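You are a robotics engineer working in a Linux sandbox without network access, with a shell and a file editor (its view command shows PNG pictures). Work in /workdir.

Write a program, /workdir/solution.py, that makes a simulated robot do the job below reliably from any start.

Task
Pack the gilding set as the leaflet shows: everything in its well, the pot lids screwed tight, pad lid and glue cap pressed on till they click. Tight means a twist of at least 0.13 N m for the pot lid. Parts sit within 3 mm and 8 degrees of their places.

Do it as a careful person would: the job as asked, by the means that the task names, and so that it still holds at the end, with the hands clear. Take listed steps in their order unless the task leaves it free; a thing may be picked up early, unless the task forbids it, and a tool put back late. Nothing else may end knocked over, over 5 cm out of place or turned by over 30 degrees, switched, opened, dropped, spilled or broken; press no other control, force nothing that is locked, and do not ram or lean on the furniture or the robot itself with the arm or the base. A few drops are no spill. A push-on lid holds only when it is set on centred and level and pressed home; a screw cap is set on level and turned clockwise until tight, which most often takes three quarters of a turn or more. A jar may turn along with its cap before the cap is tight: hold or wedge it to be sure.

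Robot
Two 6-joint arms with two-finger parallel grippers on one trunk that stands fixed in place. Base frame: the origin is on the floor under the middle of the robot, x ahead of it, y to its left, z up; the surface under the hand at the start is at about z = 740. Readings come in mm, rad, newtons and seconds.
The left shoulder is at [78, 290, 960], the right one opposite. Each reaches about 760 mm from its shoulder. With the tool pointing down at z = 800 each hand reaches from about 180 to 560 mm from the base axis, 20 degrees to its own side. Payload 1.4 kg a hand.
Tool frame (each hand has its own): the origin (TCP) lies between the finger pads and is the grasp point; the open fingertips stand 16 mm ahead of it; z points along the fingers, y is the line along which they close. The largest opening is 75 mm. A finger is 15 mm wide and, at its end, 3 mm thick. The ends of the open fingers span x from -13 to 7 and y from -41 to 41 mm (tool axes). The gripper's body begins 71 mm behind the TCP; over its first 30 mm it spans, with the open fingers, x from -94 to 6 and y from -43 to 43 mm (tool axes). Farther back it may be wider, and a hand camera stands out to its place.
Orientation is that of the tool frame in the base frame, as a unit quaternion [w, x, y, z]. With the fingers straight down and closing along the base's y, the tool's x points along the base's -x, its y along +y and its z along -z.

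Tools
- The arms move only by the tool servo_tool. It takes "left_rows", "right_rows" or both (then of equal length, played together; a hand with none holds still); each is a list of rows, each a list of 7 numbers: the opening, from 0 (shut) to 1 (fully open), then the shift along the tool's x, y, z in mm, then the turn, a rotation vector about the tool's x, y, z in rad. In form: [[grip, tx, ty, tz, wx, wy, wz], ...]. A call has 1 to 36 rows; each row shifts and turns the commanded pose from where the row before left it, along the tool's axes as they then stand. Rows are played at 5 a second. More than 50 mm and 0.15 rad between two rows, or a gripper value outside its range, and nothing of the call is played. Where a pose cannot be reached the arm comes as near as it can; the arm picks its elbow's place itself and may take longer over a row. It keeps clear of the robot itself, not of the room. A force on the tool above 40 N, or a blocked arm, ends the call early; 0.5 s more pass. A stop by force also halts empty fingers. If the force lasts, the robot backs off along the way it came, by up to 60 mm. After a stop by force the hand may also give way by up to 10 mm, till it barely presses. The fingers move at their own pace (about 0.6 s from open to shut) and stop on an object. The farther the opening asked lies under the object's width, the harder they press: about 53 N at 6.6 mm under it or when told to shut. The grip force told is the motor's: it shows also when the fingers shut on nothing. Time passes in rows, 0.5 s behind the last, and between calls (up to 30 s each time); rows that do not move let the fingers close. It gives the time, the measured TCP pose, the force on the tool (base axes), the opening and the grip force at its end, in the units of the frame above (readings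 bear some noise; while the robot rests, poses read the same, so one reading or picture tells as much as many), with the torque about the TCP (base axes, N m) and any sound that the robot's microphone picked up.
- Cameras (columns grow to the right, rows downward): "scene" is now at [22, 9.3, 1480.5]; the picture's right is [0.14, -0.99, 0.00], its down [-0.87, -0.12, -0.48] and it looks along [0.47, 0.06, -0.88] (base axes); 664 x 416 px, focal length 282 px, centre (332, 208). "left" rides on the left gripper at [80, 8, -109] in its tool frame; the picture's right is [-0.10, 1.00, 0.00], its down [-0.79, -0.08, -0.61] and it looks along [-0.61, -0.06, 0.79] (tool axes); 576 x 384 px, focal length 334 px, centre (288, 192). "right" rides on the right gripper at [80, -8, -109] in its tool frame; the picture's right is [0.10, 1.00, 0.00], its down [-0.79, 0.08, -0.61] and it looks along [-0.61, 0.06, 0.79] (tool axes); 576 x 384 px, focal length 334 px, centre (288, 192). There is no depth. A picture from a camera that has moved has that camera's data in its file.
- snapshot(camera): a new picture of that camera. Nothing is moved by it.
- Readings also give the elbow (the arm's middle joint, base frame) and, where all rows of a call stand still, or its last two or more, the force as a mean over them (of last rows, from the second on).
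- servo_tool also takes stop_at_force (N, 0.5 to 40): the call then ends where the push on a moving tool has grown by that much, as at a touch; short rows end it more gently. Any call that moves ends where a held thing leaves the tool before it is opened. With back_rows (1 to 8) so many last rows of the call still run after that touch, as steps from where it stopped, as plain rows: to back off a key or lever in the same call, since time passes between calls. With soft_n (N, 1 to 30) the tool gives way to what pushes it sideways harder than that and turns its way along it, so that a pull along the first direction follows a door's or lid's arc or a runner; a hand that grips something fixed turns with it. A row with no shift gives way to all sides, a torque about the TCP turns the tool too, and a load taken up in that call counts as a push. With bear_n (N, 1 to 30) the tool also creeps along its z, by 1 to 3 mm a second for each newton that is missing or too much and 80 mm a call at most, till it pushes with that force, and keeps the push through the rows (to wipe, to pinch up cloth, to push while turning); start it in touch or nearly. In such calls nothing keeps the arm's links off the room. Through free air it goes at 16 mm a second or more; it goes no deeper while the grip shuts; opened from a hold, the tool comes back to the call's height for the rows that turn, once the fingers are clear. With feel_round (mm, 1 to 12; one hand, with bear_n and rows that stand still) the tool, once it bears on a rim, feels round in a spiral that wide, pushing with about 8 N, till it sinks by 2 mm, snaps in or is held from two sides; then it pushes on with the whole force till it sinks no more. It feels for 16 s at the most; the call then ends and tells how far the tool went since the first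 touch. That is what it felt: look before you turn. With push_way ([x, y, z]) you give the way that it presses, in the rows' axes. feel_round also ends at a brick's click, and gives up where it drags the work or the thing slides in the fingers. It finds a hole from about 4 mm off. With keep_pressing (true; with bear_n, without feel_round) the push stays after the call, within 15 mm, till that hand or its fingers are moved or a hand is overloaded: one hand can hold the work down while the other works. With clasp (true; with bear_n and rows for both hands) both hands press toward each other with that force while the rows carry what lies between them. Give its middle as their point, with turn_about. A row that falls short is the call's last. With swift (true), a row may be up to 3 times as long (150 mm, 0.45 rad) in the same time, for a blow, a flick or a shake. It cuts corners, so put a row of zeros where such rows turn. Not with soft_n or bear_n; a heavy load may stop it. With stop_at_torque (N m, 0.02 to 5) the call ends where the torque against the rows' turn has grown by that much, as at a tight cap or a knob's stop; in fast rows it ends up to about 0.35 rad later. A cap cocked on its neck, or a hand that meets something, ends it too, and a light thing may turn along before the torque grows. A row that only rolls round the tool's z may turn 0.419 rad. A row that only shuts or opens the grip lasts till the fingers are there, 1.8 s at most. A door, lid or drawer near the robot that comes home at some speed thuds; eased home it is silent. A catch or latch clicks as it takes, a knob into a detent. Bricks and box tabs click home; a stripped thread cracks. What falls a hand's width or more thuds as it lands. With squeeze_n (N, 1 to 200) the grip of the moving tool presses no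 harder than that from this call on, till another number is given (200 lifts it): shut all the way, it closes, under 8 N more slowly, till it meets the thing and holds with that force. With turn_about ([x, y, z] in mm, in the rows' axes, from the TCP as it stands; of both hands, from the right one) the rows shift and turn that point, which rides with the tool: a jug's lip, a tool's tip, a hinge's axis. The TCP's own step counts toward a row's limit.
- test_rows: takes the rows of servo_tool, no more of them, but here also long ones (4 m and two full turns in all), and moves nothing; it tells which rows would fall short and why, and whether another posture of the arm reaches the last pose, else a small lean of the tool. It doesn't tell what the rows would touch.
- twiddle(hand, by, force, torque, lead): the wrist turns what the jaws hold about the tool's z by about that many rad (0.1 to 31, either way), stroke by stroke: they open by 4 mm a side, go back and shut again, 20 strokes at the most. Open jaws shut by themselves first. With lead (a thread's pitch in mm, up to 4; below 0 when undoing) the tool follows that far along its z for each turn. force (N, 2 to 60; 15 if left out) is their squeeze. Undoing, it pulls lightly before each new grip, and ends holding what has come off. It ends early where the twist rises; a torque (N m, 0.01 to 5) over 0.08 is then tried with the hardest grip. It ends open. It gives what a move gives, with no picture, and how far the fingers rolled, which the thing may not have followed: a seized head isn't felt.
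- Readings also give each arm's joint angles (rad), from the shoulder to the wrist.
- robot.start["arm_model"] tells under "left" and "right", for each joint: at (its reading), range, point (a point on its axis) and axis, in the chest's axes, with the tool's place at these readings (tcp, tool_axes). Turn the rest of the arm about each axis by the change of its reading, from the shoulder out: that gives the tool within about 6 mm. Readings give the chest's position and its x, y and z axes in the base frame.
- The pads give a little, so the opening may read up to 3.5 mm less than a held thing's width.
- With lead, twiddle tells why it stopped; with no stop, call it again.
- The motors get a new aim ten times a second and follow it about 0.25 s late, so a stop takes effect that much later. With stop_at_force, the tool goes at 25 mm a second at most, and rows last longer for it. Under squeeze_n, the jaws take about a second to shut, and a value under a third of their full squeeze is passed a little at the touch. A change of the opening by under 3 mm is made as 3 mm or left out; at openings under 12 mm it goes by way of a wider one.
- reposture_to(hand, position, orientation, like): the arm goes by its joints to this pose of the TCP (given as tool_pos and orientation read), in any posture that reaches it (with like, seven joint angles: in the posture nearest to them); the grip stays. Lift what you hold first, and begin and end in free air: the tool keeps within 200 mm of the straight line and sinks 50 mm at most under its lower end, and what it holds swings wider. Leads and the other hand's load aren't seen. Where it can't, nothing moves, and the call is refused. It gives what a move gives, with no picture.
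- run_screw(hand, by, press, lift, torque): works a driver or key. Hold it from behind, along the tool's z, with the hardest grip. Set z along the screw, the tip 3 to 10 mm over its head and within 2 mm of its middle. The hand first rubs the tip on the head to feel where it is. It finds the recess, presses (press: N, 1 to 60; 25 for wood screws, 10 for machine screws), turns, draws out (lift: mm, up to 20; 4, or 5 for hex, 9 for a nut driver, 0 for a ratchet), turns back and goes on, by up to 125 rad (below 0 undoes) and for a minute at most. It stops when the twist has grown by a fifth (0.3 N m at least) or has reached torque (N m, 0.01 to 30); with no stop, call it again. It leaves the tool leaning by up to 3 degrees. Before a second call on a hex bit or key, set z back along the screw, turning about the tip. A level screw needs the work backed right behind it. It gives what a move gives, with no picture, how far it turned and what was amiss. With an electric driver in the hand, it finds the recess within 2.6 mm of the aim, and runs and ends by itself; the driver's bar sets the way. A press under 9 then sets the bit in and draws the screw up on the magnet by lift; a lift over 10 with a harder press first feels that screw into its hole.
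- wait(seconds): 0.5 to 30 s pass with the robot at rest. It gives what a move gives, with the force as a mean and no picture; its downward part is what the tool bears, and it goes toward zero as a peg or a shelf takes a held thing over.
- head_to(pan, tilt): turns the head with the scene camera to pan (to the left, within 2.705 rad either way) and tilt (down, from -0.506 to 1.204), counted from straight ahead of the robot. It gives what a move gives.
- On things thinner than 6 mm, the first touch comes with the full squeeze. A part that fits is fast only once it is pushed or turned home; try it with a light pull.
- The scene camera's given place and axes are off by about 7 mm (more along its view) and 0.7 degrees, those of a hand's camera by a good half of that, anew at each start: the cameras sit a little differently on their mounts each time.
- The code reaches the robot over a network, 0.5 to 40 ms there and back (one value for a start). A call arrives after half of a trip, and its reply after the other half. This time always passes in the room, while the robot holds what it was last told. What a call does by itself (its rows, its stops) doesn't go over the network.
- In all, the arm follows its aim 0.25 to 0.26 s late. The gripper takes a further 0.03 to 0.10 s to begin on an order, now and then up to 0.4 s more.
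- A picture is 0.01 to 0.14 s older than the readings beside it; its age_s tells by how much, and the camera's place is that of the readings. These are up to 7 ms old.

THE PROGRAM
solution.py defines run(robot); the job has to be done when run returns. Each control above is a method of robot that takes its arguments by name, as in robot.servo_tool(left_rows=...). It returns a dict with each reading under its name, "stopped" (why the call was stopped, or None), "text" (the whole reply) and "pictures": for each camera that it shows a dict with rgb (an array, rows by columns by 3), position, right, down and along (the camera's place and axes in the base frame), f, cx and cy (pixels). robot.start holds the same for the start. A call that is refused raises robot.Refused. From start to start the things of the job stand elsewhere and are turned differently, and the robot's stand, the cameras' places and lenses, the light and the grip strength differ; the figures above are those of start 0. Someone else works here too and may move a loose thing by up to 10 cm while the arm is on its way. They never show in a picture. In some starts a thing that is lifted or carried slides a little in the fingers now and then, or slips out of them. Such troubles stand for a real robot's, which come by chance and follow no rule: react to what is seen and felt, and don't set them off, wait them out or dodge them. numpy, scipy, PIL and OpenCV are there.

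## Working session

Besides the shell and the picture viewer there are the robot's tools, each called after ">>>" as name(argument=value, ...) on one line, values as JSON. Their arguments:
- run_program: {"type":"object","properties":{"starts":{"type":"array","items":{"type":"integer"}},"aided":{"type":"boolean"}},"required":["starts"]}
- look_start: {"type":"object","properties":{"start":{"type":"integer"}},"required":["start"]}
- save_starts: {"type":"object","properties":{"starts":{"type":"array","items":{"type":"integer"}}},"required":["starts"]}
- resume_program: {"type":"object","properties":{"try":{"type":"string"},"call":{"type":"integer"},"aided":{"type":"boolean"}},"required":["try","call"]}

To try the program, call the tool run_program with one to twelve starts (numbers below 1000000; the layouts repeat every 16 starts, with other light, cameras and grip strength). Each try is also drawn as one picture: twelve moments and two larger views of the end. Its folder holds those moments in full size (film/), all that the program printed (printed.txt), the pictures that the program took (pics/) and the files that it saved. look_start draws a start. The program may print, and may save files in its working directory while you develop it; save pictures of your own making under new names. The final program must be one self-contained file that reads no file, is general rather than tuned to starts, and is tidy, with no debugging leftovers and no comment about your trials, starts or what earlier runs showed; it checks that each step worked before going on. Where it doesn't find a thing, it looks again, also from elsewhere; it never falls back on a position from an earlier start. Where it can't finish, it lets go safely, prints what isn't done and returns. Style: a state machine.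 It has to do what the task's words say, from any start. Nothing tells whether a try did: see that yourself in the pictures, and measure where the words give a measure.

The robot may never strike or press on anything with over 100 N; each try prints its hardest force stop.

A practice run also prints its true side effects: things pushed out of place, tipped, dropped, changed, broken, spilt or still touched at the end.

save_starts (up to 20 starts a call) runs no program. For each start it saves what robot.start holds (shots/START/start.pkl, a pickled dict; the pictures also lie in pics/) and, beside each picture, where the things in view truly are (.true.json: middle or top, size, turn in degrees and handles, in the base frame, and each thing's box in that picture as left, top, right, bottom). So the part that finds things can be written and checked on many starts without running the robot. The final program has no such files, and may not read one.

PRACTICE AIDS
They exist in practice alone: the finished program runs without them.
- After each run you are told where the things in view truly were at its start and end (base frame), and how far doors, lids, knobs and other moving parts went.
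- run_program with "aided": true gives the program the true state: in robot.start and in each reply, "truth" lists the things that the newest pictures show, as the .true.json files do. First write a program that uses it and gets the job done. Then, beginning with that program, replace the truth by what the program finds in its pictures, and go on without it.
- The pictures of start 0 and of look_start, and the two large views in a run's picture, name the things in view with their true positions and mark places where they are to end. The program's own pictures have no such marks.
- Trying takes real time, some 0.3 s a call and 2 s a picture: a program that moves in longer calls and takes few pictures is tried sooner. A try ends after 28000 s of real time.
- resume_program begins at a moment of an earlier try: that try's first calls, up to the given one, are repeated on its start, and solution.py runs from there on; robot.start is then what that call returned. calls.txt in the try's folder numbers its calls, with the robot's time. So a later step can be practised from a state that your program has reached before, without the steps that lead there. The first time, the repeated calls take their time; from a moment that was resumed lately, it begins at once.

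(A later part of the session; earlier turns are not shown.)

```bash
cd /workdir; ls; ls src dev; wc -l src/*.py; cat src/p1_geometry.py src/p2_vision.py
```

```text
dev
layouts.txt
pics
runs
shots
solution.py
src
start0
v
dev:
__pycache__
acc.py
ba.py
ba2.py
base.py
body.pkl
body2.pkl
build.py
c20.py
c21.py
c22.py
c23.py
c24.py
c25.py
c26.py
c27.py
c28.py
close.pkl
conv6.py
data.py
det.pkl
det.py
det2.py
detrep.py
dims.py
ed.py
em.py
em2.py
em3.py
em4.py
evfit.py
fing.py
fing2.py
fits.py
fl.pkl
fm.pkl
fp.pkl
fv.py
gather.py
lag.py
lag2.py
lay.pkl
lay.py
leaf.py
mont.py
obs.pkl
opt.py
ov.py
p3_dims_version.txt
plans.py
potev.py
potopt.py
prog.py
py
rec.py
rect.py
show.py
stats.py
t1.py
t_arr.py
tr.pkl
tr.py
tr2.pkl
tr3.pkl
tr4.pkl
traycal.py
wb.py
x_body.py
x_e1.py
x_e2.py
x_e3.py
x_e4.py
x_e5.py
x_e6.py
x_e7.py
x_e8.py
x_j1.py
x_r.py
x_rp.py
x_s2.py
x_survey.py
x_sv.py
xlib.py

src:
p1_geometry.py
p2_vision.py
p3_parts.py
p4_room.py
p4b_finding.py
p5_arm.py
p6_planning.py
p7_bench.py
p8_handling.py
p9_job.py
   212 src/p1_geometry.py
   394 src/p2_vision.py
   174 src/p3_parts.py
   121 src/p4_room.py
   173 src/p4b_finding.py
   238 src/p5_arm.py
   144 src/p6_planning.py
   272 src/p7_bench.py
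   183 src/p8_handling.py
   302 src/p9_job.py
  2213 total
"""Packs the gilding set as its leaflet shows.

Lengths are in mm, angles in rad.  Poses are 4x4 matrices in a world frame that is tied to the tray and lies
close to the robot's base frame.  A part's own frame has its origin in the middle of its underside, z up.
"""
import enum
import functools
import itertools
from dataclasses import dataclass

import cv2
import numpy as np
from numpy.linalg import inv, norm
from scipy.ndimage import gaussian_filter1d, maximum_filter1d
from scipy.optimize import least_squares
from scipy.spatial import ConvexHull
from scipy.spatial.transform import Rotation

# ---------------------------------------------------------------------------------------------- geometry

UP = np.array([0.0, 0.0, 1.0])
FINGERS_DOWN = np.diag([-1.0, 1.0, -1.0, 1.0])


def frame(rotation=np.eye(3), origin=(0, 0, 0)):
    pose = np.eye(4)
    pose[:3, :3] = rotation
    pose[:3, 3] = origin
    return pose


def shift(x=0.0, y=0.0, z=0.0):
    return frame(origin=(x, y, z))


def spin(axis, angle):
    """Turn about x, y or z (axis 0, 1, 2); an array of angles gives a stack of poses."""
    angle = np.asarray(angle, float)
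    pose = np.zeros(angle.shape + (4, 4))
    i, j = (axis + 1) % 3, (axis + 2) % 3
    pose[..., axis, axis] = pose[..., 3, 3] = 1
    pose[..., i, i] = pose[..., j, j] = np.cos(angle)
    pose[..., j, i] = np.sin(angle)
    pose[..., i, j] = -np.sin(angle)
    return pose


def from_vector(vector):
    """Pose from a shift (first three numbers) and a rotation vector (last three)."""
    return frame(cv2.Rodrigues(np.array(vector[3:], float))[0], vector[:3])


def rotation_vector(pose):
    return Rotation.from_matrix(pose[..., :3, :3]).as_rotvec()


def gap(a, b):
    """Shift and turn, in world axes, that take pose a to pose b."""
    turn = rotation_vector(b[..., :3, :3] @ np.swapaxes(a[..., :3, :3], -1, -2))
    return np.concatenate([b[..., :3, 3] - a[..., :3, 3], turn], -1)


def nudged(pose, vector):
    """The pose shifted, and turned about its own origin, in world axes."""
    moved = np.array(pose)
    moved[..., :3, :3] = from_vector(vector)[:3, :3] @ pose[..., :3, :3]
    moved[..., :3, 3] += vector[:3]
    return moved


def between(start, end, stride, turn):
    """Poses from one to another, the last included, in steps no longer than a stride and a turn."""
    way = gap(start, end)
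    count = int(max(norm(way[:3]) / stride, norm(way[3:]) / turn)) + 1
    return [nudged(start, way * (i + 1) / count) for i in range(count)]


def raised(pose, height):
    return shift(z=height) @ pose


def apply(pose, points):
    return np.asarray(points, float) @ np.swapaxes(pose[..., :3, :3], -1, -2) + pose[..., None, :3, 3]


def place_of(pose, point):
    return pose[..., :3, :3] @ np.asarray(point, float) + pose[..., :3, 3]


def unit(vectors):
    return vectors / (norm(vectors, axis=-1, keepdims=True) + 1e-12)


def wrap(angle, period=2 * np.pi):
    return (angle + period / 2) % period - period / 2


def heading(pose):
    return np.arctan2(pose[1, 0], pose[0, 0])


def lean(pose):
    return np.arccos(np.clip(pose[2, 2], -1, 1))


def upright(x, y, z, yaw=0.0):
    return shift(x, y, z) @ spin(2, yaw)


# -------------------------------------------------------------------------------------------- kinematics

SIDES = {"left": 1, "right": -1}
SHOULDER = np.array([60.0, 300.0, 960.0])
SHOULDER_OUT, UPPER_ARM, FOREARM, WRIST, ELBOW_BEND = 20.0, 264.0, 252.2, 73.9, 0.2402
TOOL_OFFSET = np.array([44.0, 0.0, 166.4])
JOINT_STIFFNESS = np.array([80.0, 80.0, 80.0, 10.0, 10.0, 10.0])
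JOINT_RANGE = np.array([[-2.58, 3.01], [-1.53, 2.05], [0.04, 3.05], [-1.535, 1.535], [0.04, 3.10], [-2.059, 2.059]])


def link_frames(side, joints):
    """Frames of the six links and of the tool."""
    q = np.moveaxis(np.asarray(joints), -1, 0)
    steps = (shift(*SHOULDER * [1, side, 1]) @ spin(2, -side * q[0]),
             shift(x=SHOULDER_OUT) @ spin(1, q[1]),
             shift(z=UPPER_ARM) @ spin(1, q[2] - ELBOW_BEND),
             shift(z=FOREARM) @ spin(1, q[3] + ELBOW_BEND),
             shift(z=WRIST) @ spin(0, -side * (q[4] - np.pi / 2)),
             spin(2, -side * q[5]),
             shift(*TOOL_OFFSET))
    return list(itertools.accumulate(steps, np.matmul))


def solve_joints(side, tool):
    """Joint angles for tool poses, and the reach that is left over."""
    wrist = place_of(tool, -TOOL_OFFSET) - SHOULDER * [1, side, 1]
    azimuth = np.arctan2(wrist[..., 1], wrist[..., 0])
    local = spin(2, -azimuth) @ tool
    yaw = np.arcsin(np.clip(local[..., 1, 2], -1, 1))
    pitch = np.arctan2(local[..., 0, 2], local[..., 2, 2]) % (2 * np.pi)
    out = np.hypot(wrist[..., 0], wrist[..., 1]) - SHOULDER_OUT - WRIST * np.sin(pitch)
    rise = wrist[..., 2] - WRIST * np.cos(pitch)
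    span = np.hypot(out, rise)
    elbow = np.arccos(np.clip((span ** 2 - UPPER_ARM ** 2 - FOREARM ** 2) / (2 * UPPER_ARM * FOREARM), -1, 1))
    shoulder = np.arctan2(out, rise) - np.arctan2(FOREARM * np.sin(elbow), UPPER_ARM + FOREARM * np.cos(elbow))
    rest = spin(0, yaw) @ spin(1, -pitch) @ local
    roll = np.arctan2(rest[..., 1, 0], rest[..., 0, 0])
    joints = np.stack([-side * azimuth, shoulder, elbow + ELBOW_BEND, pitch - shoulder - elbow - ELBOW_BEND,
                       np.pi / 2 + side * yaw, -side * roll], -1)
    return joints, UPPER_ARM + FOREARM - span


def joint_torques(side, joints, point, wrench):
    """What the joints must give (N m) for a force (N) and a torque (N m) at a point of the tool."""
    poses = link_frames(side, joints + 1e-4 * np.eye(7, 6))[-1] @ shift(*point)
    return gap(poses[6], poses[:6]) * [10, 10, 10, 1e4, 1e4, 1e4] @ wrench


def gravity_torques(side, joints):
    """Rough weight on the shoulder, the elbow and the two wrist joints (N m)."""
    links = link_frames(side, joints)
    loads = [(mass, place_of(link, centre)) for link, mass, centre in
             zip(links[1:6], (1.4, 1.0, 0.45, 0.4, 0.75), ((0, 0, 130), (0, 0, 125), (0, 0, 55), (0, 0, 10), (5, 0, 75)))]
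    axes = (links[1][..., :3, 1], links[2][..., :3, 1], links[3][..., :3, 1], -side * links[4][..., :3, 0])
    return np.stack([sum((np.cross(centre - links[i + 1][..., :3, 3], -UP) * axis).sum(-1) * mass * 9.81e-3
                         for mass, centre in loads[i:]) for i, axis in enumerate(axes)], -1)


class ArmErrors:
    """Learns how the true tool pose differs from the one that the motors report."""

    SPREAD = np.concatenate([np.radians([2.0, 1.0, 1.5, 2.5, 2.5, 2.5]),  # joint offsets
                             np.radians([0.08, 0.15, 0.5, 0.5]),           # sag under weight
                             np.radians([0.2, 0.2]),                       # play taken up by weight
                             np.radians([0.12, 0.08, 0.08, 0.12]),         # play taken up by motion
                             [12, 12, 6], np.radians([0.4, 0.6, 0.5]),     # the arm's foot
                             [0.8, 0.8, 0.8], np.radians([0.15, 0.15, 0.15])])  # the tool
    SCATTER = np.array([0.6, 0.6, 0.4, 0.002, 0.002, 0.002])

    def __init__(self, side):
        self.side = side
        self.weights = np.zeros(len(self.SPREAD))
        self.samples = []

    def _model(self, weights, joints, torques, play):
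        p = weights * self.SPREAD
        q = joints + p[:6]
        q[..., 1:5] += p[6:10] * (torques - [10, 5.3, 0, 0])
        q[..., 3:5] += p[10:12] * np.tanh(torques[..., 2:] / 0.06)
        q[..., [0, 3, 4, 5]] += p[12:16] * play[..., [0, 3, 4, 5]]
        foot = shift(*SHOULDER * [1, self.side, 1])
        return foot @ from_vector(p[16:22]) @ inv(foot) @ link_frames(self.side, q)[-1] @ from_vector(p[22:28])

    def true_pose(self, reported, play=np.zeros(6)):
        joints = solve_joints(self.side, reported)[0]
        nominal = link_frames(self.side, joints)[-1]
        return self._model(self.weights, joints, gravity_torques(self.side, joints), play) @ inv(nominal) @ reported

    def reported_pose(self, true, play=np.zeros(6)):
        reported = true
        for _ in range(4):
            reported = reported @ inv(self.true_pose(reported, play)) @ true
        return reported

    def learn(self, reported, play, true):
        joints = solve_joints(self.side, reported)[0]
        self.samples.append((joints, gravity_torques(self.side, joints), play.copy(), true))
        joints, torques, plays, poses = (np.array(column) for column in zip(*self.samples))

        def misfit(weights):
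            return np.append(gap(self._model(weights, joints, torques, plays), poses) / self.SCATTER, weights)

        self.weights = least_squares(misfit, self.weights, loss="soft_l1", f_scale=3, max_nfev=6).x


# ------------------------------------------------------------------------------------------------ pictures

def ramp(value, low, high):
    return np.clip((value - low) / (high - low), 0, 1)


def colour_maps(rgb, level):
    """For each colour of the set, how well each pixel of a white-balanced picture matches it (0 to 1)."""
    smooth = cv2.GaussianBlur(rgb, (0, 0), 0.7) + 6
    red, green, blue = np.log(smooth).transpose(2, 0, 1)
    red, blue = red - green, blue - green
    light = smooth.mean(2) / level
    return {
        "purple": ramp(blue, 0.25, 0.4) * ramp(red, 0.1, 0.2) * ramp(blue - red, -0.05, 0.05),
        "magenta": ramp(red, 0.42, 0.6) * ramp(blue, 0.15, 0.3) * ramp(red - blue, -0.1, 0.02),
        "gold": ramp(blue, -0.41, -0.5) * ramp(blue + 1.5 * red, 0.02, -0.06) * ramp(red, 0.08, 0.15),
        "blue": ramp(blue, 0.2, 0.4) * ramp(red, 0.26, 0.19) * ramp(red, -0.27, -0.18),
        "green": ramp(red, -0.06, -0.2) * ramp(blue, 0, -0.12),
        "sky": ramp(red, -0.06, -0.18) * ramp(blue + 0.3 * red, -0.12, -0.02),
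        "red": ramp(red, 0.2, 0.4) * ramp(blue, 0.15, 0.05) * ramp(red + 1.2 * blue, 0.08, 0.26),
        "brown": ramp(red, 0.24, 0.3) * ramp(blue, -0.18, -0.26) * ramp(blue + 1.5 * red, -0.03, 0.04) * ramp(light, 0.8, 0.65),
        "black": ramp(light, 0.62, 0.25) * ramp(abs(red), 0.36, 0.26),
        "wood": ramp(blue - red, -0.22, -0.4),
    }


class View:
    """A picture with its camera's pose; `covered` marks the pixels that the gripper hides."""

    def __init__(self, picture, pose, balance=np.ones(3), covered=None):
        self.rgb = picture["rgb"].astype(np.float32) * balance.astype(np.float32)
        self.pose = pose
        self.focal = picture["f"]
        self.centre = np.array([picture["cx"], picture["cy"]]) - 0.5
        self.maps = colour_maps(self.rgb, np.percentile(self.rgb[::4, ::4].mean(2), 75) + 6)
        self.open = np.ones(self.rgb.shape[:2], np.float32) if covered is None else (~covered).astype(np.float32)

    def edge_maps(self):
        """For eight directions of an edge's normal, how much such an edge shows at or near each pixel (0 to 1)."""
        smooth = cv2.GaussianBlur(self.rgb, (0, 0), 0.8)
        across, down = (cv2.Sobel(smooth, -1, *order, scale=0.125) for order in ((1, 0), (0, 1)))
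        whole = (across ** 2 + down ** 2).mean(2) + 1e-3
        maps = []
        for angle in np.arange(8) * np.pi / 8:
            share = (cv2.addWeighted(across, np.cos(angle), down, np.sin(angle), 0) ** 2).mean(2) / whole
            edges = ramp(whole ** 0.5, 1.5, 6) * ramp(share, 0.7, 0.92) * self.open
            maps.append(cv2.GaussianBlur(edges.astype(np.float32), (0, 0), 1.2))
        return np.array(maps)

    def project(self, points):
        local = (points - self.pose[:3, 3]) @ self.pose[:3, :3]
        return local[..., :2] / np.maximum(local[..., 2:], 5) * self.focal + self.centre

    def shows(self, point, within):
        """Whether a point is well inside the picture, not behind the gripper, and near enough."""
        pixel = self.project(point)
        return (norm(point - self.pose[:3, 3]) < within and (abs(pixel - self.centre) < self.centre - 45).all()
                and sample(self.open, pixel + circle(30, corners=8)[:, :2]).min() > 0.5)

    def rays(self, pixels):
        flat = (np.asarray(pixels, float) - self.centre) / self.focal
        return np.concatenate([flat, np.ones_like(flat[..., :1])], -1) @ self.pose[:3, :3].T

    def on_level(self, pixels, height):
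        """Where the pixels' rays meet a level plane."""
        rays = self.rays(pixels)
        return self.pose[:3, 3] + rays * (height - self.pose[2, 3]) / np.minimum(rays[..., 2:], -0.02)


def camera_pose(picture):
    axes = np.array([picture["right"], picture["down"], picture["along"]]).T
    return frame(Rotation.from_matrix(axes).as_matrix(), picture["position"])


def sample(image, pixels):
    """Image values at pixels (any array shape ending in 2); zero outside."""
    flat = np.asarray(pixels, np.float32).reshape(-1, 2)
    padded = np.pad(flat, ((0, -len(flat) % 256 + 256), (0, 0))).reshape(-1, 256, 2)
    values = cv2.remap(image, padded, None, cv2.INTER_LINEAR).reshape((-1,) + image.shape[2:])
    return values[:len(flat)].reshape(np.shape(pixels)[:-1] + image.shape[2:])


@dataclass
class Outline:
    """Points on a model's edges, their directions, their outer sides, and the rule by which each is looked for."""
    points: np.ndarray
    tangents: np.ndarray
    outward: np.ndarray
    rules: np.ndarray

    @staticmethod
    def join(outlines):
        return Outline(*(np.concatenate([getattr(o, name) for o in outlines])
                         for name in ("points", "tangents", "outward", "rules")))

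    def where(self, keep):
        return Outline(self.points[keep], self.tangents[keep], self.outward[keep], self.rules[keep])


def trace(corners, rule, spacing, outward, closed=True):
    """Outline along a polyline; `outward` gives the outer side for points and tangents."""
    corners = np.asarray(corners, float)
    if closed:
        corners = np.vstack([corners, corners[:1]])
    steps = np.diff(corners, axis=0)
    run = np.append(0, np.cumsum(norm(steps, axis=1)))
    count = max(int(run[-1] / spacing), 3)
    at = (np.arange(count) + 0.5) * run[-1] / count
    leg = np.searchsorted(run, at) - 1
    tangents = unit(steps[leg])
    points = corners[leg] + tangents * (at - run[leg])[:, None]
    return Outline(points, tangents, outward(points, tangents), np.full(count, rule, dtype="U12"))


def flat_trace(corners, rule, spacing, sign=1):
    """Outline round a level, counter-clockwise polygon; the colour lies inside, or outside for sign -1."""
    return trace(corners, rule, spacing, lambda points, tangents: sign * np.cross(tangents, UP))


STEP = 0.5
SIDE_STEPS = 4
EDGE_FLOOR = 2.5
EDGE_SWELL = 0.2  # pixels by which blur and glare may push all edges of a thing out or in
TINTS = {"magenta": (0.8, -0.8, 0), "gold": (0.4, 1.0, -1.4), "blue": (-0.6, 0, 0.6), "green": (-1, 1, 0)}


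def sides_of(values):
    """Values a little inside and a little outside of each place on the search lines."""
    return values[:, :-2 * SIDE_STEPS], values[:, 2 * SIDE_STEPS:]


def change(values, width=0.75, order=1):
    """Slope (or bend) per pixel along the search lines, from inside to outside."""
    return gaussian_filter1d(values, width / STEP, axis=1, order=order)[:, SIDE_STEPS:-SIDE_STEPS] / STEP ** order


def edge_strength(view, rule, lines, pixels_per_mm):
    """How much each place on the search lines looks like the sort of edge that the rule names."""
    colour = sample(view.rgb, lines)
    light = colour.mean(2)
    if rule in ("rim", "neck"):
        width = 1.2 if rule == "rim" else max(1.1, 0.9 * pixels_per_mm)
        return 1.1 * width ** 2 * np.maximum(-change(colour.min(2), width, 2), 0)
    if rule == "finger":
        return np.maximum(change(light), 0) * (sides_of(light)[0] < 95)
    if rule == "light":
        inside, outside = sides_of(light + 6)
        return np.maximum(-change(light), 0) * ramp(inside / outside, 1.15, 1.5)
    contrast = np.sqrt((change(colour) ** 2).mean(2))
    if rule == "any":
        return contrast
    inside, outside = sides_of(sample(view.maps[{"tray": "purple", "brim": "black"}.get(rule, rule)], lines))
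    if rule == "tray":
        return np.maximum(-change(light), 0) * (inside > 0.5)
    if rule == "black":
        return np.maximum(change(light), 0) * np.minimum(2 * inside, 1)
    if rule == "brim":
        return contrast * np.minimum(2 * inside, 1)
    if rule == "wood":
        return 120 * np.maximum(change(np.log(colour + 6) @ np.float32([-1, 0, 1])), 0) * inside * (1 - outside)
    if rule in TINTS:
        return 120 * np.maximum(-change(np.log(colour + 6) @ np.float32(TINTS[rule])), 0) * np.minimum(3 * inside, 1)
    return contrast * np.clip(3 * (inside - outside) + (0.45 if rule == "sky" else 0), 0, 1)


def edge_profiles(view, pose, outline, reach):
    """Edge strength across each outline point, `reach` pixels to both sides."""
    points = apply(pose, outline.points)
    pixels = view.project(points)
    along = unit(view.project(points + 0.2 * outline.tangents @ pose[:3, :3].T) - pixels)
    normals = along[:, ::-1] * [1, -1]
    outward = view.project(points + 0.2 * outline.outward @ pose[:3, :3].T) - pixels
    normals *= np.where((outward * normals).sum(1) < 0, -1, 1)[:, None]
    count = int(reach / STEP) + 1
    offsets = np.arange(-count - SIDE_STEPS, count + SIDE_STEPS + 1) * STEP
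    lines = pixels[:, None] + normals[:, None] * offsets[:, None]
    strength = np.zeros((len(points), 2 * count + 1))
    for rule in set(outline.rules):
        rows = outline.rules == rule
        strength[rows] = edge_strength(view, rule, lines[rows], view.focal / norm(pose[:3, 3] - view.pose[:3, 3]))
    seen = np.logical_and(*sides_of(sample(view.open, lines) > 0.99))
    return pixels, normals, offsets[SIDE_STEPS:-SIDE_STEPS], strength * seen, seen[:, count]


def match_edges(view, pose, outline, reach):
    """The image edge that belongs to each outline point: pixels, normals, weights, and which points are in sight."""
    pixels, normals, offsets, strength, seen = edge_profiles(view, pose, outline, reach)
    peaks = (strength[:, 1:-1] >= strength[:, :-2]) & (strength[:, 1:-1] > strength[:, 2:])
    rating = np.sqrt(strength[:, 1:-1]) * peaks * np.exp(-0.5 * (offsets[1:-1] / reach) ** 2)
    best = rating.argmax(1) + 1
    rows = np.arange(len(best))
    before, peak, after = (strength[rows, best + k] for k in (-1, 0, 1))
    fine = np.clip(0.5 * (before - after) / np.minimum(before - 2 * peak + after, -1e-6), -0.5, 0.5)
    weights = np.clip(peak / EDGE_FLOOR - 1, 0, 1) * (rating.max(1) > 0)
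    return pixels + normals * (offsets[best] + fine * STEP)[:, None], normals, weights, seen


@dataclass
class Fit:
    pose: np.ndarray
    share: float
    count: float


def fit_pose(views, pose, outline_in, reaches, spread, prior=None, pivot=(0, 0, 0)):
    """Moves a model till its outline lies on the pictures' edges.

    `spread` is how far the pose may stray from `prior`, as a shift of the pivot and a turn about it in world axes.
    The result tells which share of the outline in sight found an edge, and how many of its points did.
    """
    to_pivot = shift(*pivot)
    prior = (pose if prior is None else prior) @ to_pivot
    stiffness, swell = np.eye(7) / EDGE_SWELL ** 2, 0.0
    stiffness[:6, :6] = np.diag(np.asarray(spread, float) ** -2) if np.ndim(spread) == 1 else inv(spread)
    for reach in reaches:
        found = []
        for view in views:
            outline = outline_in(view, pose)
            found.append((view, outline.points, *match_edges(view, pose, outline, reach)))
        for _ in range(3):
            centre = pose @ to_pivot
            normal, pull = stiffness.copy(), stiffness @ np.append(gap(centre, prior), -swell)
            agreeing = in_sight = 0
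            for view, points, targets, normals, weights, seen in found:
                world = apply(pose, points)
                local = (world - view.pose[:3, 3]) @ view.pose[:3, :3]
                depth = np.maximum(local[:, 2:], 5)
                misfit = ((targets - view.project(world)) * normals).sum(1) - swell
                slope = np.hstack([normals, -(normals * local[:, :2]).sum(1, keepdims=True) / depth]) * view.focal / depth
                slope = slope @ view.pose[:3, :3].T
                jacobian = np.hstack([slope, np.cross(world - centre[:3, 3], slope), np.ones_like(depth)])
                scale = max(0.45, reach / 4)
                trust = weights / (1 + (misfit / scale) ** 2) / (1.6 * scale) ** 2
                normal += jacobian.T @ (jacobian * trust[:, None])
                pull += jacobian.T @ (misfit * trust)
                agreeing += (weights * (abs(misfit) < 1.0)).sum()
                in_sight += seen.sum()
            step = np.linalg.solve(normal, pull)
            pose, swell = nudged(centre, step[:6]) @ inv(to_pivot), swell + step[6]
    return Fit(pose, agreeing / max(in_sight, 1), agreeing)


# ----------------------------------------------------------------------------------- the gripper in its picture

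CAMERA_AXIS = np.array([-0.6093, -0.0598, 0.7907])
CAMERA_RIGHT = np.array([-0.0976, 0.9952, 0.0])
CAMERA_PLACE = np.array([80.0, 8.0, -109.5])
FINGER_EDGES = (  # of the left gripper when shut: which finger, which way its outer side faces along y, corners
    (1, 1, [(3.3, 24.96, -68.8), (4.25, 24.35, -52.4), (5.7, 22.37, -48.2), (5.5, 7.5, -12.4), (5.4, 2.68, 15.0)]),
    (1, -1, [(-46.9, 1.94, -31.3), (-34.7, 1.11, -18.0), (-18.1, 0.0, 0.6), (-5.4, 0.0, 14.8), (4.7, 0.09, 15.1)]),
    (-1, -1, [(5.75, -24.97, -61.9), (5.8, -24.9, -54.4), (5.8, -7.29, -12.5), (5.6, -2.64, 14.7)]),
    (-1, 1, [(-56.1, -2.65, -41.3), (-37.5, -1.34, -20.9), (-17.9, -0.05, 1.0), (-5.4, 0.0, 14.8), (4.8, -0.11, 15.0)]))


def nominal_mount(side):
    """The hand camera's pose in the tool frame, as built."""
    along, right = unit(CAMERA_AXIS * [1, side, 1]), CAMERA_RIGHT * [side, 1, 1]
    right = unit(right - along * (right @ along))
    return frame(np.array([right, np.cross(along, right), along]).T, CAMERA_PLACE * [1, side, 1])


def finger_corners(side, opening):
    return [(finger * side, facing * side, (np.array(corners) + [0, finger * opening / 2, 0]) * [1, side, 1])
            for finger, facing, corners in FINGER_EDGES]


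def finger_outline(side, opening):
    return Outline.join([trace(corners, "finger", 1.5, lambda points, _: np.tile([0.0, facing, 0.0], (len(points), 1)), False)
                         for _, facing, corners in finger_corners(side, opening)])


def measure_mount(side, shots):
    """Where the camera really sits, from the fingers' outline in (picture, opening) pairs."""
    mount = nominal_mount(side)
    views = {View(picture, mount): finger_outline(side, opening) for picture, opening in shots}
    fits = [fit_pose(views, shift(x, 0, z), lambda view, _: views[view], (24, 14, 8, 4, 2, 2), [4, 4, 4, 0.004, 0.004, 0.004],
                     np.eye(4), CAMERA_PLACE * [1, side, 1]) for x, z in ((0, 0), (4, -3), (-4, 3), (3, 4), (-3, -4))]
    best = max(fits, key=lambda fit: fit.count)
    return inv(best.pose) @ mount


def gripper_cover(picture, side, mount, opening):
    """The pixels that the gripper hides."""
    covered = np.zeros(picture["rgb"].shape[:2], np.uint8)

    def fill(points):
        local = apply(inv(mount), points)
        pixels = local[:, :2] / np.maximum(local[:, 2:], 5) * picture["f"] + [picture["cx"] - 0.5, picture["cy"] - 0.5]
        cv2.fillPoly(covered, [np.round(pixels).astype(np.int32)], 1)

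    edges = finger_corners(side, opening)
    for (finger, _, outer), (_, _, inner) in (edges[:2], edges[2:]):
        root = finger * (opening / 2 + np.array([3.0, 25.0]))
        fill(np.vstack([outer, inner[::-1], [(-75, root[0], -70), (-60, root[1], -75)]]))
    fill([(6, y, z) for y, z in ((-66, -61), (66, -61), (66, -100), (-66, -100))])
    return cv2.dilate(covered, np.ones((3, 3), np.uint8)) > 0


# ------------------------------------------------------------------------------------------------ the tray

TABLE_TOP, BOARD_TOP, TRAY_TOP = 740.0, 751.0, 768.0
TRAY_SIZE = (290.0, 150.0)
TRAY_FACE = (285.64, 144.93)
BOARD_SIZE, BOARD_CENTRE = (740.0, 310.0), (0.0, -35.0)
POT_WELLS = (-102.5, -34.17, 34.17, 102.5)
LABEL_ROW, LABEL_SIZE = 14.3, (24.0, 7.0)
WELLS = {  # middle (to the right, to the back) and size; one number is a diameter
    **{f"pot {i}": ((u, 40.15), (37.4, 37.4)) for i, u in enumerate(POT_WELLS)},
    "sponge 0": ((-122.57, -35.23), (18.3, 52.5)), "sponge 1": ((-88.41, -35.23), (18.3, 52.5)),
    "pad": ((-44.19, -35.23), (36.5, 36.5)), "star": ((2.01, -35.23), (25.33, 25.33)),
    "heart": ((42.19, -35.23), (25.33, 25.33)), "dropper": ((82.39, -35.23), (25.23,)), "brush": ((122.58, -35.23), (27.23,))}


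def rectangle(width, depth, z=0.0, rounding=0.0):
    corners = [(sx * (width / 2 - rounding) + rounding * np.cos(a), sy * (depth / 2 - rounding) + rounding * np.sin(a), z)
               for k, (sx, sy) in enumerate(((1, 1), (-1, 1), (-1, -1), (1, -1)))
               for a in (k + np.linspace(0, 1, 4 if rounding else 1)) * np.pi / 2]
    return np.array(corners)


def circle(radius, z=0.0, corners=40):
    angles = np.linspace(0, 2 * np.pi, corners, endpoint=False)
    return np.column_stack([radius * np.cos(angles), radius * np.sin(angles), np.full(corners, z)])


def well_rim(name):
    centre, size = WELLS[name]
    return (rectangle(*size) if len(size) == 2 else circle(size[0] / 2)) + [*centre, 0]


TRAY_OUTLINE = Outline.join([flat_trace(rectangle(*TRAY_FACE, z=-0.2), "tray", 4)]
                            + [flat_trace(well_rim(name), "tray", 2.5, -1) for name in WELLS])


def board_outline(eye):
    """The board's silhouette for an eye; both are given in the tray's frame."""
    corners = rectangle(*BOARD_SIZE) + [*BOARD_CENTRE, 0]
    sides = []
    for start, end in zip(corners, np.roll(corners, -1, 0)):
        outward = unit(np.cross(end - start, UP))
        level = (TABLE_TOP if (eye - start) @ outward > 0 else BOARD_TOP) - TRAY_TOP
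        sides.append(trace([start + level * UP, end + level * UP], "wood", 5, lambda points, _: points * 0 + outward, False))
    return Outline.join(sides)


def tray_plan():
    """The tray's top at one pixel per mm, with 200 mm of margin: 1 on bright purple, else -1."""
    plan = np.full((550, 690), -1, np.float32)
    for corners, value in [(rectangle(*TRAY_FACE), 1)] + [(well_rim(name), -1) for name in WELLS if name != "pad"]:
        cv2.fillPoly(plan, [np.round(corners[:, :2] + [345, 275]).astype(np.int32)], value)
    return cv2.GaussianBlur(plan, (0, 0), 2)


def bright_purple(view):
    vivid = (view.rgb[..., 2] - view.rgb[..., 1]) * (view.maps["purple"] > 0.5)
    return vivid > 0.6 * np.percentile(vivid[vivid > 0], 80) if (vivid > 0).sum() > 50 else np.zeros(vivid.shape, bool)


def aim_at_tray(view, tray):
    """The camera pose, turned by up to 9 degrees, under which the tray's plan best matches the picture."""
    rows, columns = np.mgrid[4:view.rgb.shape[0]:8, 4:view.rgb.shape[1]:8]
    votes = ((bright_purple(view) * 2.0 - 1) * view.open)[rows, columns].ravel()
    rays = view.rays(np.column_stack([columns.ravel(), rows.ravel()])) @ view.pose[:3, :3]
    plan = tray_plan()

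    def rating(pose):
        local = inv(tray) @ pose
        directions = rays @ local[:3, :3].T
        hits = local[:2, 3] - directions[:, :2] * local[2, 3] / np.minimum(directions[:, 2:], -0.05)
        return votes @ plan[np.clip(hits[:, 1] + 275, 0, 549).astype(int), np.clip(hits[:, 0] + 345, 0, 689).astype(int)]

    angles = np.radians(np.arange(-9, 9.1, 1.0))
    return max((view.pose @ from_vector([0, 0, 0, a, b, c]) for a in angles for b in angles for c in np.radians([-4, 0, 4])),
               key=rating)


def find_tray(view):
    """The tray's pose (x to the right, y to the back, origin on its top) from the scene camera, or None."""
    count, labels, stats, _ = cv2.connectedComponentsWithStats((view.maps["purple"] > 0.5).astype(np.uint8))
    for label in np.argsort(-stats[1:, cv2.CC_STAT_AREA])[:3] + 1:
        rows, columns = np.nonzero(labels == label)
        points = view.on_level(np.column_stack([columns, rows]), TRAY_TOP)[:, :2].astype(np.float32)
        centre, size, angle = cv2.minAreaRect(points)
        if abs(max(size) - TRAY_SIZE[0]) < 30 and abs(min(size) - TRAY_SIZE[1]) < 25:
            yaw = np.radians(angle) + (np.pi / 2 if size[0] < size[1] else 0)
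            fits = [fit_pose([view], upright(*centre, TRAY_TOP, yaw + turn), lambda *_: TRAY_OUTLINE, (3, 2, 1.5, 1.5),
                             [10, 10, 10, 0.012, 0.012, 0.05]) for turn in (0, np.pi)]
            best = max(fits, key=lambda fit: fit.share)
            if best.share > 0.5:
                return best.pose
    return None
```

```bash
cd /workdir; cat src/p3_parts.py src/p4b_finding.py
```

```text
# ----------------------------------------------------------------------------------------------- the parts

class Solid:
    """A convex piece of a part.  Its colour names the rule by which its silhouette is looked for."""

    def __init__(self, corners, colour=None, clear=False):
        self.corners, self.colour, self.clear = corners, colour, clear
        self.planes = np.unique(ConvexHull(corners).equations.round(4), axis=0)

    def silhouette(self, eye, spacing):
        middle = self.corners.mean(0)
        along = unit(middle - eye)
        across = unit(np.cross(along, [0.6, 0.8, 0.01]))
        rays = self.corners - eye
        flat = rays @ np.array([across, np.cross(along, across)]).T / (rays @ along)[:, None]
        rim = self.corners[cv2.convexHull((1000 * flat).astype(np.float32), returnPoints=False)[:, 0]]
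        return trace(rim, self.colour, spacing, lambda points, tangents: unit(np.cross(tangents, points - eye)))

    def hides(self, points, eye, behind=False):
        """Whether the solid lies before the points as seen from the eye, or also behind them."""
        height = points @ self.planes[:, :3].T + self.planes[:, 3] + 0.25
        climb = (eye - points) @ self.planes[:, :3].T
        crossing = -height / np.where(abs(climb) < 1e-9, 1e-9, climb)
        enter = np.where(climb < 0, crossing, -np.inf).max(1)
        return np.where(climb >= 0, crossing, np.inf).min(1) > (enter if behind else np.maximum(enter, 0))


def block(width, depth, bottom, top, rounding=0.0, bevel=0.0):
    levels = [(bottom, bevel), (bottom + bevel, 0), (top - bevel, 0), (top, bevel)] if bevel else [(bottom, 0), (top, 0)]
    return np.vstack([rectangle(width - 2 * cut, depth - 2 * cut, z, max(rounding - cut, 0)) for z, cut in levels])


def turned(*profile):
    return np.vstack([circle(radius, z, 28) for radius, z in profile])


def ring(radius, z, colour, upward):
    """The edge of a band round a turned part; `upward` is 1 if the colour lies below it, -1 if above."""
    return trace(circle(radius, z), colour, 1.5, lambda points, _: np.tile(upward * UP, (len(points), 1)))


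def star_shape(radius, z):
    angles = np.pi / 2 + np.arange(10) * np.pi / 5
    return np.column_stack([np.cos(angles), np.sin(angles), np.zeros(10)]) * np.tile([radius, 0.42 * radius], 5)[:, None] + [0, 0, z]


def heart_shape(scale, offset, z):
    t = -np.linspace(0, 2 * np.pi, 48, endpoint=False)
    y = 13 * np.cos(t) - 5 * np.cos(2 * t) - 2 * np.cos(3 * t) - np.cos(4 * t)
    return np.column_stack([16 * np.sin(t) ** 3 * scale, y * scale + offset, np.full(len(t), z)])


ROUND = 24


@dataclass(eq=False)
class Kind:
    """A sort of part: its shape, its looks and where it may be gripped."""
    name: str
    symmetry: int          # how often it repeats in a turn
    body: Solid            # the room that it takes
    solids: list           # pieces whose silhouettes show
    marks: list            # further edges that show
    colour: str            # the colour by which it is spotted ...
    patch: np.ndarray      # ... and the corners of the piece that has it
    width: float           # between the fingers
    grip_heights: tuple    # of the fingertips over its underside

    def __post_init__(self):
        self.size = np.ptp(self.body.corners, axis=0)
        self.middle = np.array([0, 0, self.size[2] / 2])

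    def outline(self, view, pose):
        """The edges that a camera can see of the part."""
        eye = place_of(inv(pose), view.pose[:3, 3])
        spacing = max(1.5, 2.5 * norm(eye) / view.focal)
        outlines = []
        for solid in self.solids:
            outline = solid.silhouette(eye, spacing)
            for other in self.solids:
                if other is not solid and other.clear == solid.clear:
                    outline = outline.where(~other.hides(outline.points, eye, other.colour == solid.colour))
            outlines.append(outline)
        for mark in self.marks:
            seen = np.arange(len(mark.points)) % round(spacing / 1.5) == 0
            for solid in self.solids:
                seen &= solid.clear | ~solid.hides(mark.points, eye)
            outlines.append(mark.where(seen))
        return Outline.join(outlines)

    def patch_in(self, view, pose):
        """The convex outline of the coloured piece in a picture; a single point if it is hidden."""
        points = self.patch
        if self.colour in ("red", "sky") and len(self.solids) > 1:
            eye = place_of(inv(pose), view.pose[:3, 3])
            seen = ~np.any([solid.hides(points, eye) for solid in self.solids], axis=0)
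            points = points[seen] if seen.any() else points[:1]
        return cv2.convexHull(view.project(apply(pose, points)).astype(np.float32))


def pot_kind(colour):
    flakes = [block(31, 31, 3, 18.4, 1.2, 1.2), turned((14.2, 15), (14.2, 25.2))]
    glass = [block(35.8, 35.8, 0, 21, 2.2, 1.5), turned((15.3, 15), (15.3, 30))]
    return Kind(f"{colour} pot", 4, Solid(np.vstack([block(36, 36, 0, 21, 2), circle(15.5, 30, 12)])),
                [Solid(piece, colour) for piece in flakes] + [Solid(piece, "any", True) for piece in glass],
                [flat_trace(circle(16.1, 25), "neck", 1.5)], colour, np.vstack(flakes), 36, (15, 7))


def sponge_kind(length=51, width=17):
    foam = block(length, width - 0.25, 0, 24.25, 1.5, 1)
    return Kind("sponge", 2, Solid(block(length, width, 0, 25)), [Solid(foam, "black")], [], "black", foam, width, (15,))


POT_COLOURS = ("magenta", "gold", "blue", "green")
LID_SHAPE = turned((18.45, 0), (18.45, 10.45), (17.65, 11.25))
PAD_SHAPES = [block(34.5, 34.5, 0, 9.6, 1.5, 1), block(31.75, 31.75, 5, 14, 2)]
STAMP_SHAPE = block(23.6, 23.6, 0, 41.6, 1.5, 1)
HANDLE_SHAPE = turned((11.8, 0), (12.8, 1), (12.8, 15), (12.8, 28.7))
CAP_SHAPE = turned((7.75, 0), (7.75, 20.9), (6.75, 21.9))
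KINDS = {kind.name: kind for kind in [
    *map(pot_kind, POT_COLOURS),
    sponge_kind(),
    Kind("lid", ROUND, Solid(turned((19, 0), (19, 11))), [Solid(LID_SHAPE, "black")],
         [flat_trace(circle(18.8, 9.75), "brim", 1.5)], "black", LID_SHAPE, 38, (3,)),
    Kind("pad", 4, Solid(np.vstack([block(35, 35, 0, 10), rectangle(27, 27, 19)])),
         [Solid(piece, "black") for piece in PAD_SHAPES] + [Solid(block(26, 26, 14, 18, 1), "any")],
         [], "black", np.vstack(PAD_SHAPES), 35, (5.5, 3)),
    Kind("pad lid", 4, Solid(block(35, 35, 0, 12)), [],
         [flat_trace(rectangle(34.25, 34.25, 1, 3), "rim", 1.5), flat_trace(rectangle(34, 34, 11.5, 3), "rim", 1.5)],
         "clear", rectangle(34, 34, 11.5), 35, (3,)),
    Kind("star", 1, Solid(block(24, 24, 0, 42)), [Solid(STAMP_SHAPE, "any")],
         [flat_trace(star_shape(10.4, 41.6), "black", 1.5)], "black", star_shape(8.5, 41.6), 24, (25, 16)),
    Kind("heart", 1, Solid(block(24, 24, 0, 42)), [Solid(STAMP_SHAPE, "any")],
         [flat_trace(heart_shape(0.59, 1, 41.6), "light", 1.5)], "brown", STAMP_SHAPE, 24, (25, 16)),
    Kind("brush", ROUND, Solid(turned((13, 0), (15, 55), (12, 63))),
         [Solid(HANDLE_SHAPE, "red"), Solid(turned((12.8, 29), (12.8, 42.25)), "any"),
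          Solid(turned((14, 42.25), (15.25, 55.1), (14.5, 58), (12.5, 61), (3, 63)), "any")],
         [ring(12.8, 29, "red", 1)], "red", HANDLE_SHAPE, 27, (24,)),
    Kind("dropper", ROUND, Solid(turned((12, 0), (12, 38), (2, 60))),
         [Solid(turned((11.1, 0), (12.1, 1), (12.1, 38), (7.25, 43)), "any"), Solid(turned((6, 43), (6, 47), (1.5, 59.6)), "any")],
         [ring(12.1, 31.1, "sky", -1), ring(12.1, 36.4, "sky", 1)], "sky", turned((12.1, 31.1), (12.1, 36.4)), 24, (22,)),
    Kind("cap", ROUND, Solid(turned((8, 0), (8, 22))), [Solid(CAP_SHAPE, "sky")], [], "sky", CAP_SHAPE, 16, (5, 12))]}
COUNTS = {name: {"lid": 4, "sponge": 2}.get(name, 1) for name in KINDS}


@dataclass(eq=False)
class Part:
    kind: Kind
    pose: np.ndarray

    @property
    def middle(self):
        return place_of(self.pose, self.kind.middle)

    @property
    def corners(self):
        return apply(self.pose, self.kind.body.corners)

    def covers(self, eye, ray):
        """Whether a ray meets the part."""
        far, eye = apply(inv(self.pose), [eye + 2000 * ray, eye])
        return self.kind.body.hides(far[None], eye)[0]


def in_sight(outline, pose, view, parts):
    """The piece of an outline that none of the parts hides."""
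    for part in parts:
        local = inv(part.pose)
        grown = apply(local @ pose, outline.points) - part.kind.middle
        eye = place_of(local, view.pose[:3, 3]) - part.kind.middle
        outline = outline.where(~part.kind.body.hides(0.93 * grown + part.kind.middle, 0.93 * eye + part.kind.middle))
    return outline


# ------------------------------------------------------------------------------------------- finding the parts

LEVEL, SLOPING, ANY_TILT = 0.012, 0.08, 0.25
PLAUSIBLE, CLEAR, CERTAIN = 0.55, 0.8, 0.92


@dataclass(eq=False)
class Sighting(Part):
    """A part as fitted to a picture.  A rating of 1 is as good as its kind usually gets; evidence counts edges."""
    rating: float = 0.0
    evidence: float = 0.0
    tilt: float = LEVEL


def tilt_of(part):
    return SLOPING if abs(wrap(lean(part.pose), np.pi / 2)) > 0.08 else LEVEL


def resting(kind, poses):
    poses = np.array(poses).reshape(-1, 4, 4)
    poses[:, 2, 3] = -apply(poses, kind.body.corners)[..., 2].min(1)
    return poses


def postures(kind):
    """How a part can stand, and how it can lie, on a level plane, with every turn that looks different."""
    turns = spin(2, np.arange(24) * np.pi / 12)
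    standing = turns[:24 // (4 if kind.symmetry == 1 else kind.symmetry)]
    lying = turns[:{"lid": 0, "pad": 0, "pad lid": 0, "sponge": 12, "cap": 12}.get(kind.name, 24)] @ spin(0, np.pi / 2)
    return resting(kind, standing), resting(kind, lying)


POSTURES = {name: postures(kind) for name, kind in KINDS.items()}
USUAL_SHARE = {"gold pot": 0.55, "magenta pot": 0.66, "blue pot": 0.66, "green pot": 0.66, "brush": 0.7, "dropper": 0.7, "star": 0.75}


def inner_pixels(hull):
    """Pixels spread over a convex outline."""
    corners = hull[np.linspace(0, len(hull) - 1, 10).astype(int), 0]
    middle = centroid(hull)
    return np.vstack([middle + (corners - middle) * share for share in (0.45, 0.8)])


def sight(view, kind, pose, tilt=LEVEL, reach=3.0, hidden_by=(), floor=0.0):
    """Fits a part to a picture, from a guess that may be off by `reach` mm.  Edges below `floor` do not show."""
    def outline_in(view, pose):
        outline = in_sight(kind.outline(view, pose), pose, view, hidden_by)
        return outline.where(apply(pose, outline.points)[:, 2] > floor)

    pixels = np.clip(reach * view.focal / norm(pose[:3, 3] - view.pose[:3, 3]), 2.5, 16)
    fit = fit_pose([view], pose, outline_in, (pixels, max(pixels / 2, 2), 1.7, 1.5),
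                   [reach, reach, 25 * tilt, tilt, tilt, 0.2], pivot=kind.middle)
    colour = 1.0
    if kind.colour != "clear":
        colour = 0.55 + 0.45 * min(sample(view.maps[kind.colour], inner_pixels(kind.patch_in(view, fit.pose))).mean() / 0.3, 1)
    rating = colour * fit.count / (fit.count / max(fit.share, 0.01) + 8) / USUAL_SHARE.get(kind.name, 0.85)
    return Sighting(kind, fit.pose, rating, rating * fit.count ** 0.5, tilt)


def slide_to(view, pose, plane, point, pixel):
    """The pose slid along a plane till a point of it shows at a pixel."""
    eye, ray, anchor = view.pose[:3, 3], view.rays(pixel), place_of(pose, point)
    return shift(*eye + ray * ((anchor - eye) @ plane[:3, 2]) / (ray @ plane[:3, 2]) - anchor) @ pose


def scan(view, kind, plane, posture, pixel):
    """The place on a plane, near a pixel, where a part in some posture best meets the edges and its colour."""
    centre = kind.patch.mean(0)
    pose = slide_to(view, plane @ posture, plane, centre, pixel)
    outline = kind.outline(view, pose)
    points = apply(pose, outline.points)
    pixels = view.project(points)
    along = view.project(points + 0.2 * outline.tangents @ pose[:3, :3].T) - pixels
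    directions = np.round(np.arctan2(along[:, 0], -along[:, 1]) * 8 / np.pi).astype(int) % 8
    span = 18 * view.focal / norm(pose[:3, 3] - view.pose[:3, 3])
    steps = np.round(np.linspace(-span, span, 25)).astype(int)

    def window(pixels):
        x, y = np.round(pixels).astype(int).T[..., None, None]
        return np.clip(y + steps[:, None], 0, view.rgb.shape[0] - 1), np.clip(x + steps, 0, view.rgb.shape[1] - 1)

    score = view.edge_maps[(directions[:, None, None], *window(pixels))].mean(0)
    if kind.colour != "clear":
        score *= 0.3 + view.maps[kind.colour][window(inner_pixels(kind.patch_in(view, pose)))].mean(0)
    row, column = np.unravel_index(score.argmax(), score.shape)
    return score.max(), slide_to(view, pose, plane, centre, pixel + steps[[column, row]])


def clear_lid_spots(room, view):
    """Pixels at which thin bright lines form a square of the pad lid's size."""
    pale = cv2.GaussianBlur(view.rgb.min(2), (0, 0), 0.8)
    lines = np.clip(pale / (cv2.medianBlur(np.clip(pale, 0, 255).astype(np.uint8), 9) + 10.0) - 0.96, 0, 0.12)
    x, y = np.meshgrid(*[np.arange(-240, 240, 1.25)] * 2)
    points = np.stack([x, y, np.full(x.shape, 11.5)], -1) + view.on_level(view.centre * [1, 0.6], BOARD_TOP)
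    plan = sample((lines * cv2.erode(view.open, np.ones((7, 7)))).astype(np.float32), view.project(points))
    best = np.zeros(plan.shape, np.float32)
    for turn in np.arange(12) * np.pi / 24:
        sides = []
        for quarter in range(4):
            side = apply(spin(2, turn + quarter * np.pi / 2), [(17, -14, 0), (17, 14, 0)])[:, :2] / 1.25 + 20
            stroke = cv2.line(np.zeros((41, 41), np.float32), *(side * 16).astype(int), 1.0, 2, cv2.LINE_8, 4)
            sides.append(cv2.filter2D(plan, -1, stroke / stroke.sum()))
        best = np.maximum(best, np.sort(sides, axis=0)[:2].mean(0))
    rows, columns = np.nonzero((best == cv2.dilate(best, np.ones((25, 25)))) & (best > 0.008))
    spots = [points[rows[i], columns[i]] for i in np.argsort(-best[rows, columns])]
    return [view.project(spot) for spot in spots if room.in_the_open(spot, view.pose[:3, 3])][:8]


def weighed(room, sighting):
    """The sighting, rated down if it has the part rest in an unusual or impossible way."""
    weight = {LEVEL: 1.0, SLOPING: 0.97, ANY_TILT: 0.85}[sighting.tilt]
    weight *= 0.85 if lean(sighting.pose) > 1 and sighting.kind.name != "cap" else 1
    weight *= 0.8 if sighting.tilt == LEVEL and not room.bears(sighting) else 1
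    return Sighting(sighting.kind, sighting.pose, weight * sighting.rating, weight * sighting.evidence, sighting.tilt)


def best_sighting(room, view, kind, pixel):
    """The best fit of one kind near a pixel."""
    standing, lying = POSTURES[kind.name]
    planes = room.supports(view.on_level(pixel, BOARD_TOP + kind.patch[:, 2].mean()))
    fits = []
    for postures in (standing, lying):
        if fits and kind.name != "cap" and max(fit.rating for fit in fits) > CERTAIN:
            break
        for plane in (plane for plane in planes if postures is standing or not lean(plane)):
            guesses = sorted((scan(view, kind, plane, posture, pixel) for posture in postures), key=lambda guess: -guess[0])
            for _, pose in guesses[:2]:
                fit = sight(view, kind, pose, SLOPING if lean(plane) else LEVEL)
                fits.append(weighed(room, fit))
                if kind.symmetry == 1 and fit.rating > 0.3:
                    fits += [weighed(room, sight(view, kind, fit.pose @ spin(2, quarter * np.pi / 2), fit.tilt, 1.5))
                             for quarter in (1, 2, 3)]
    return max(fits, key=lambda fit: fit.evidence)


def spot_parts(room, view, kinds, known, wanted=lambda spot: True):
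    """Sightings of some kinds at the wanted spots, leaving out what the known parts account for."""
    eye, sightings = view.pose[:3, 3], []
    for colour in sorted({kind.colour for kind in kinds}, key=lambda colour: (colour == "clear", colour)):
        if colour == "clear":
            seeds = [(pixel, None) for pixel in clear_lid_spots(room, view)]
        else:
            seeds = [(centroid(patch), patch) for patch in patches(view, colour)[:40]]
        for pixel, patch in seeds:
            spot = view.on_level(pixel, BOARD_TOP + 12)
            if not (wanted(spot) and room.in_the_open(spot, eye)):
                continue
            for kind in (kind for kind in kinds if kind.colour == colour):
                usual = cv2.contourArea(kind.patch_in(view, shift(*spot - 12 * UP))) + 20
                settled = known + [sighting for sighting in sightings if sighting.rating > CERTAIN]
                if ((patch is None or 0.15 < cv2.contourArea(patch) / usual < 2.6)
                        and not any(part.covers(eye, view.rays(pixel)) for part in settled)):
                    sightings.append(best_sighting(room, view, kind, pixel))
    return sightings


def sort_out(sightings, known=()):
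    """The best sightings that neither overlap nor make more parts of a kind than the set has."""
    parts = list(known)
    for sighting in sorted(sightings, key=lambda sighting: -sighting.rating):
        if (sighting.rating > PLAUSIBLE and all(norm(sighting.middle - part.middle) > 23 for part in parts)
                and sum(part.kind is sighting.kind for part in parts) < COUNTS[sighting.kind.name]):
            parts.append(sighting)
    return parts[len(known):]


def hollowness(view, cap):
    """Above zero if the cap's underside shows as a dark hole in a lighter ring, below zero if as an even disc."""
    hole, ring = (np.median(sample(view.rgb[..., 2], view.project(apply(cap, np.vstack([circle(radius) for radius in radii])))))
                  for radii in ((1.5, 3, 4.2), (6.9,)))
    return np.clip(0.82 - hole / (ring + 1), -0.2, 0.4)
```

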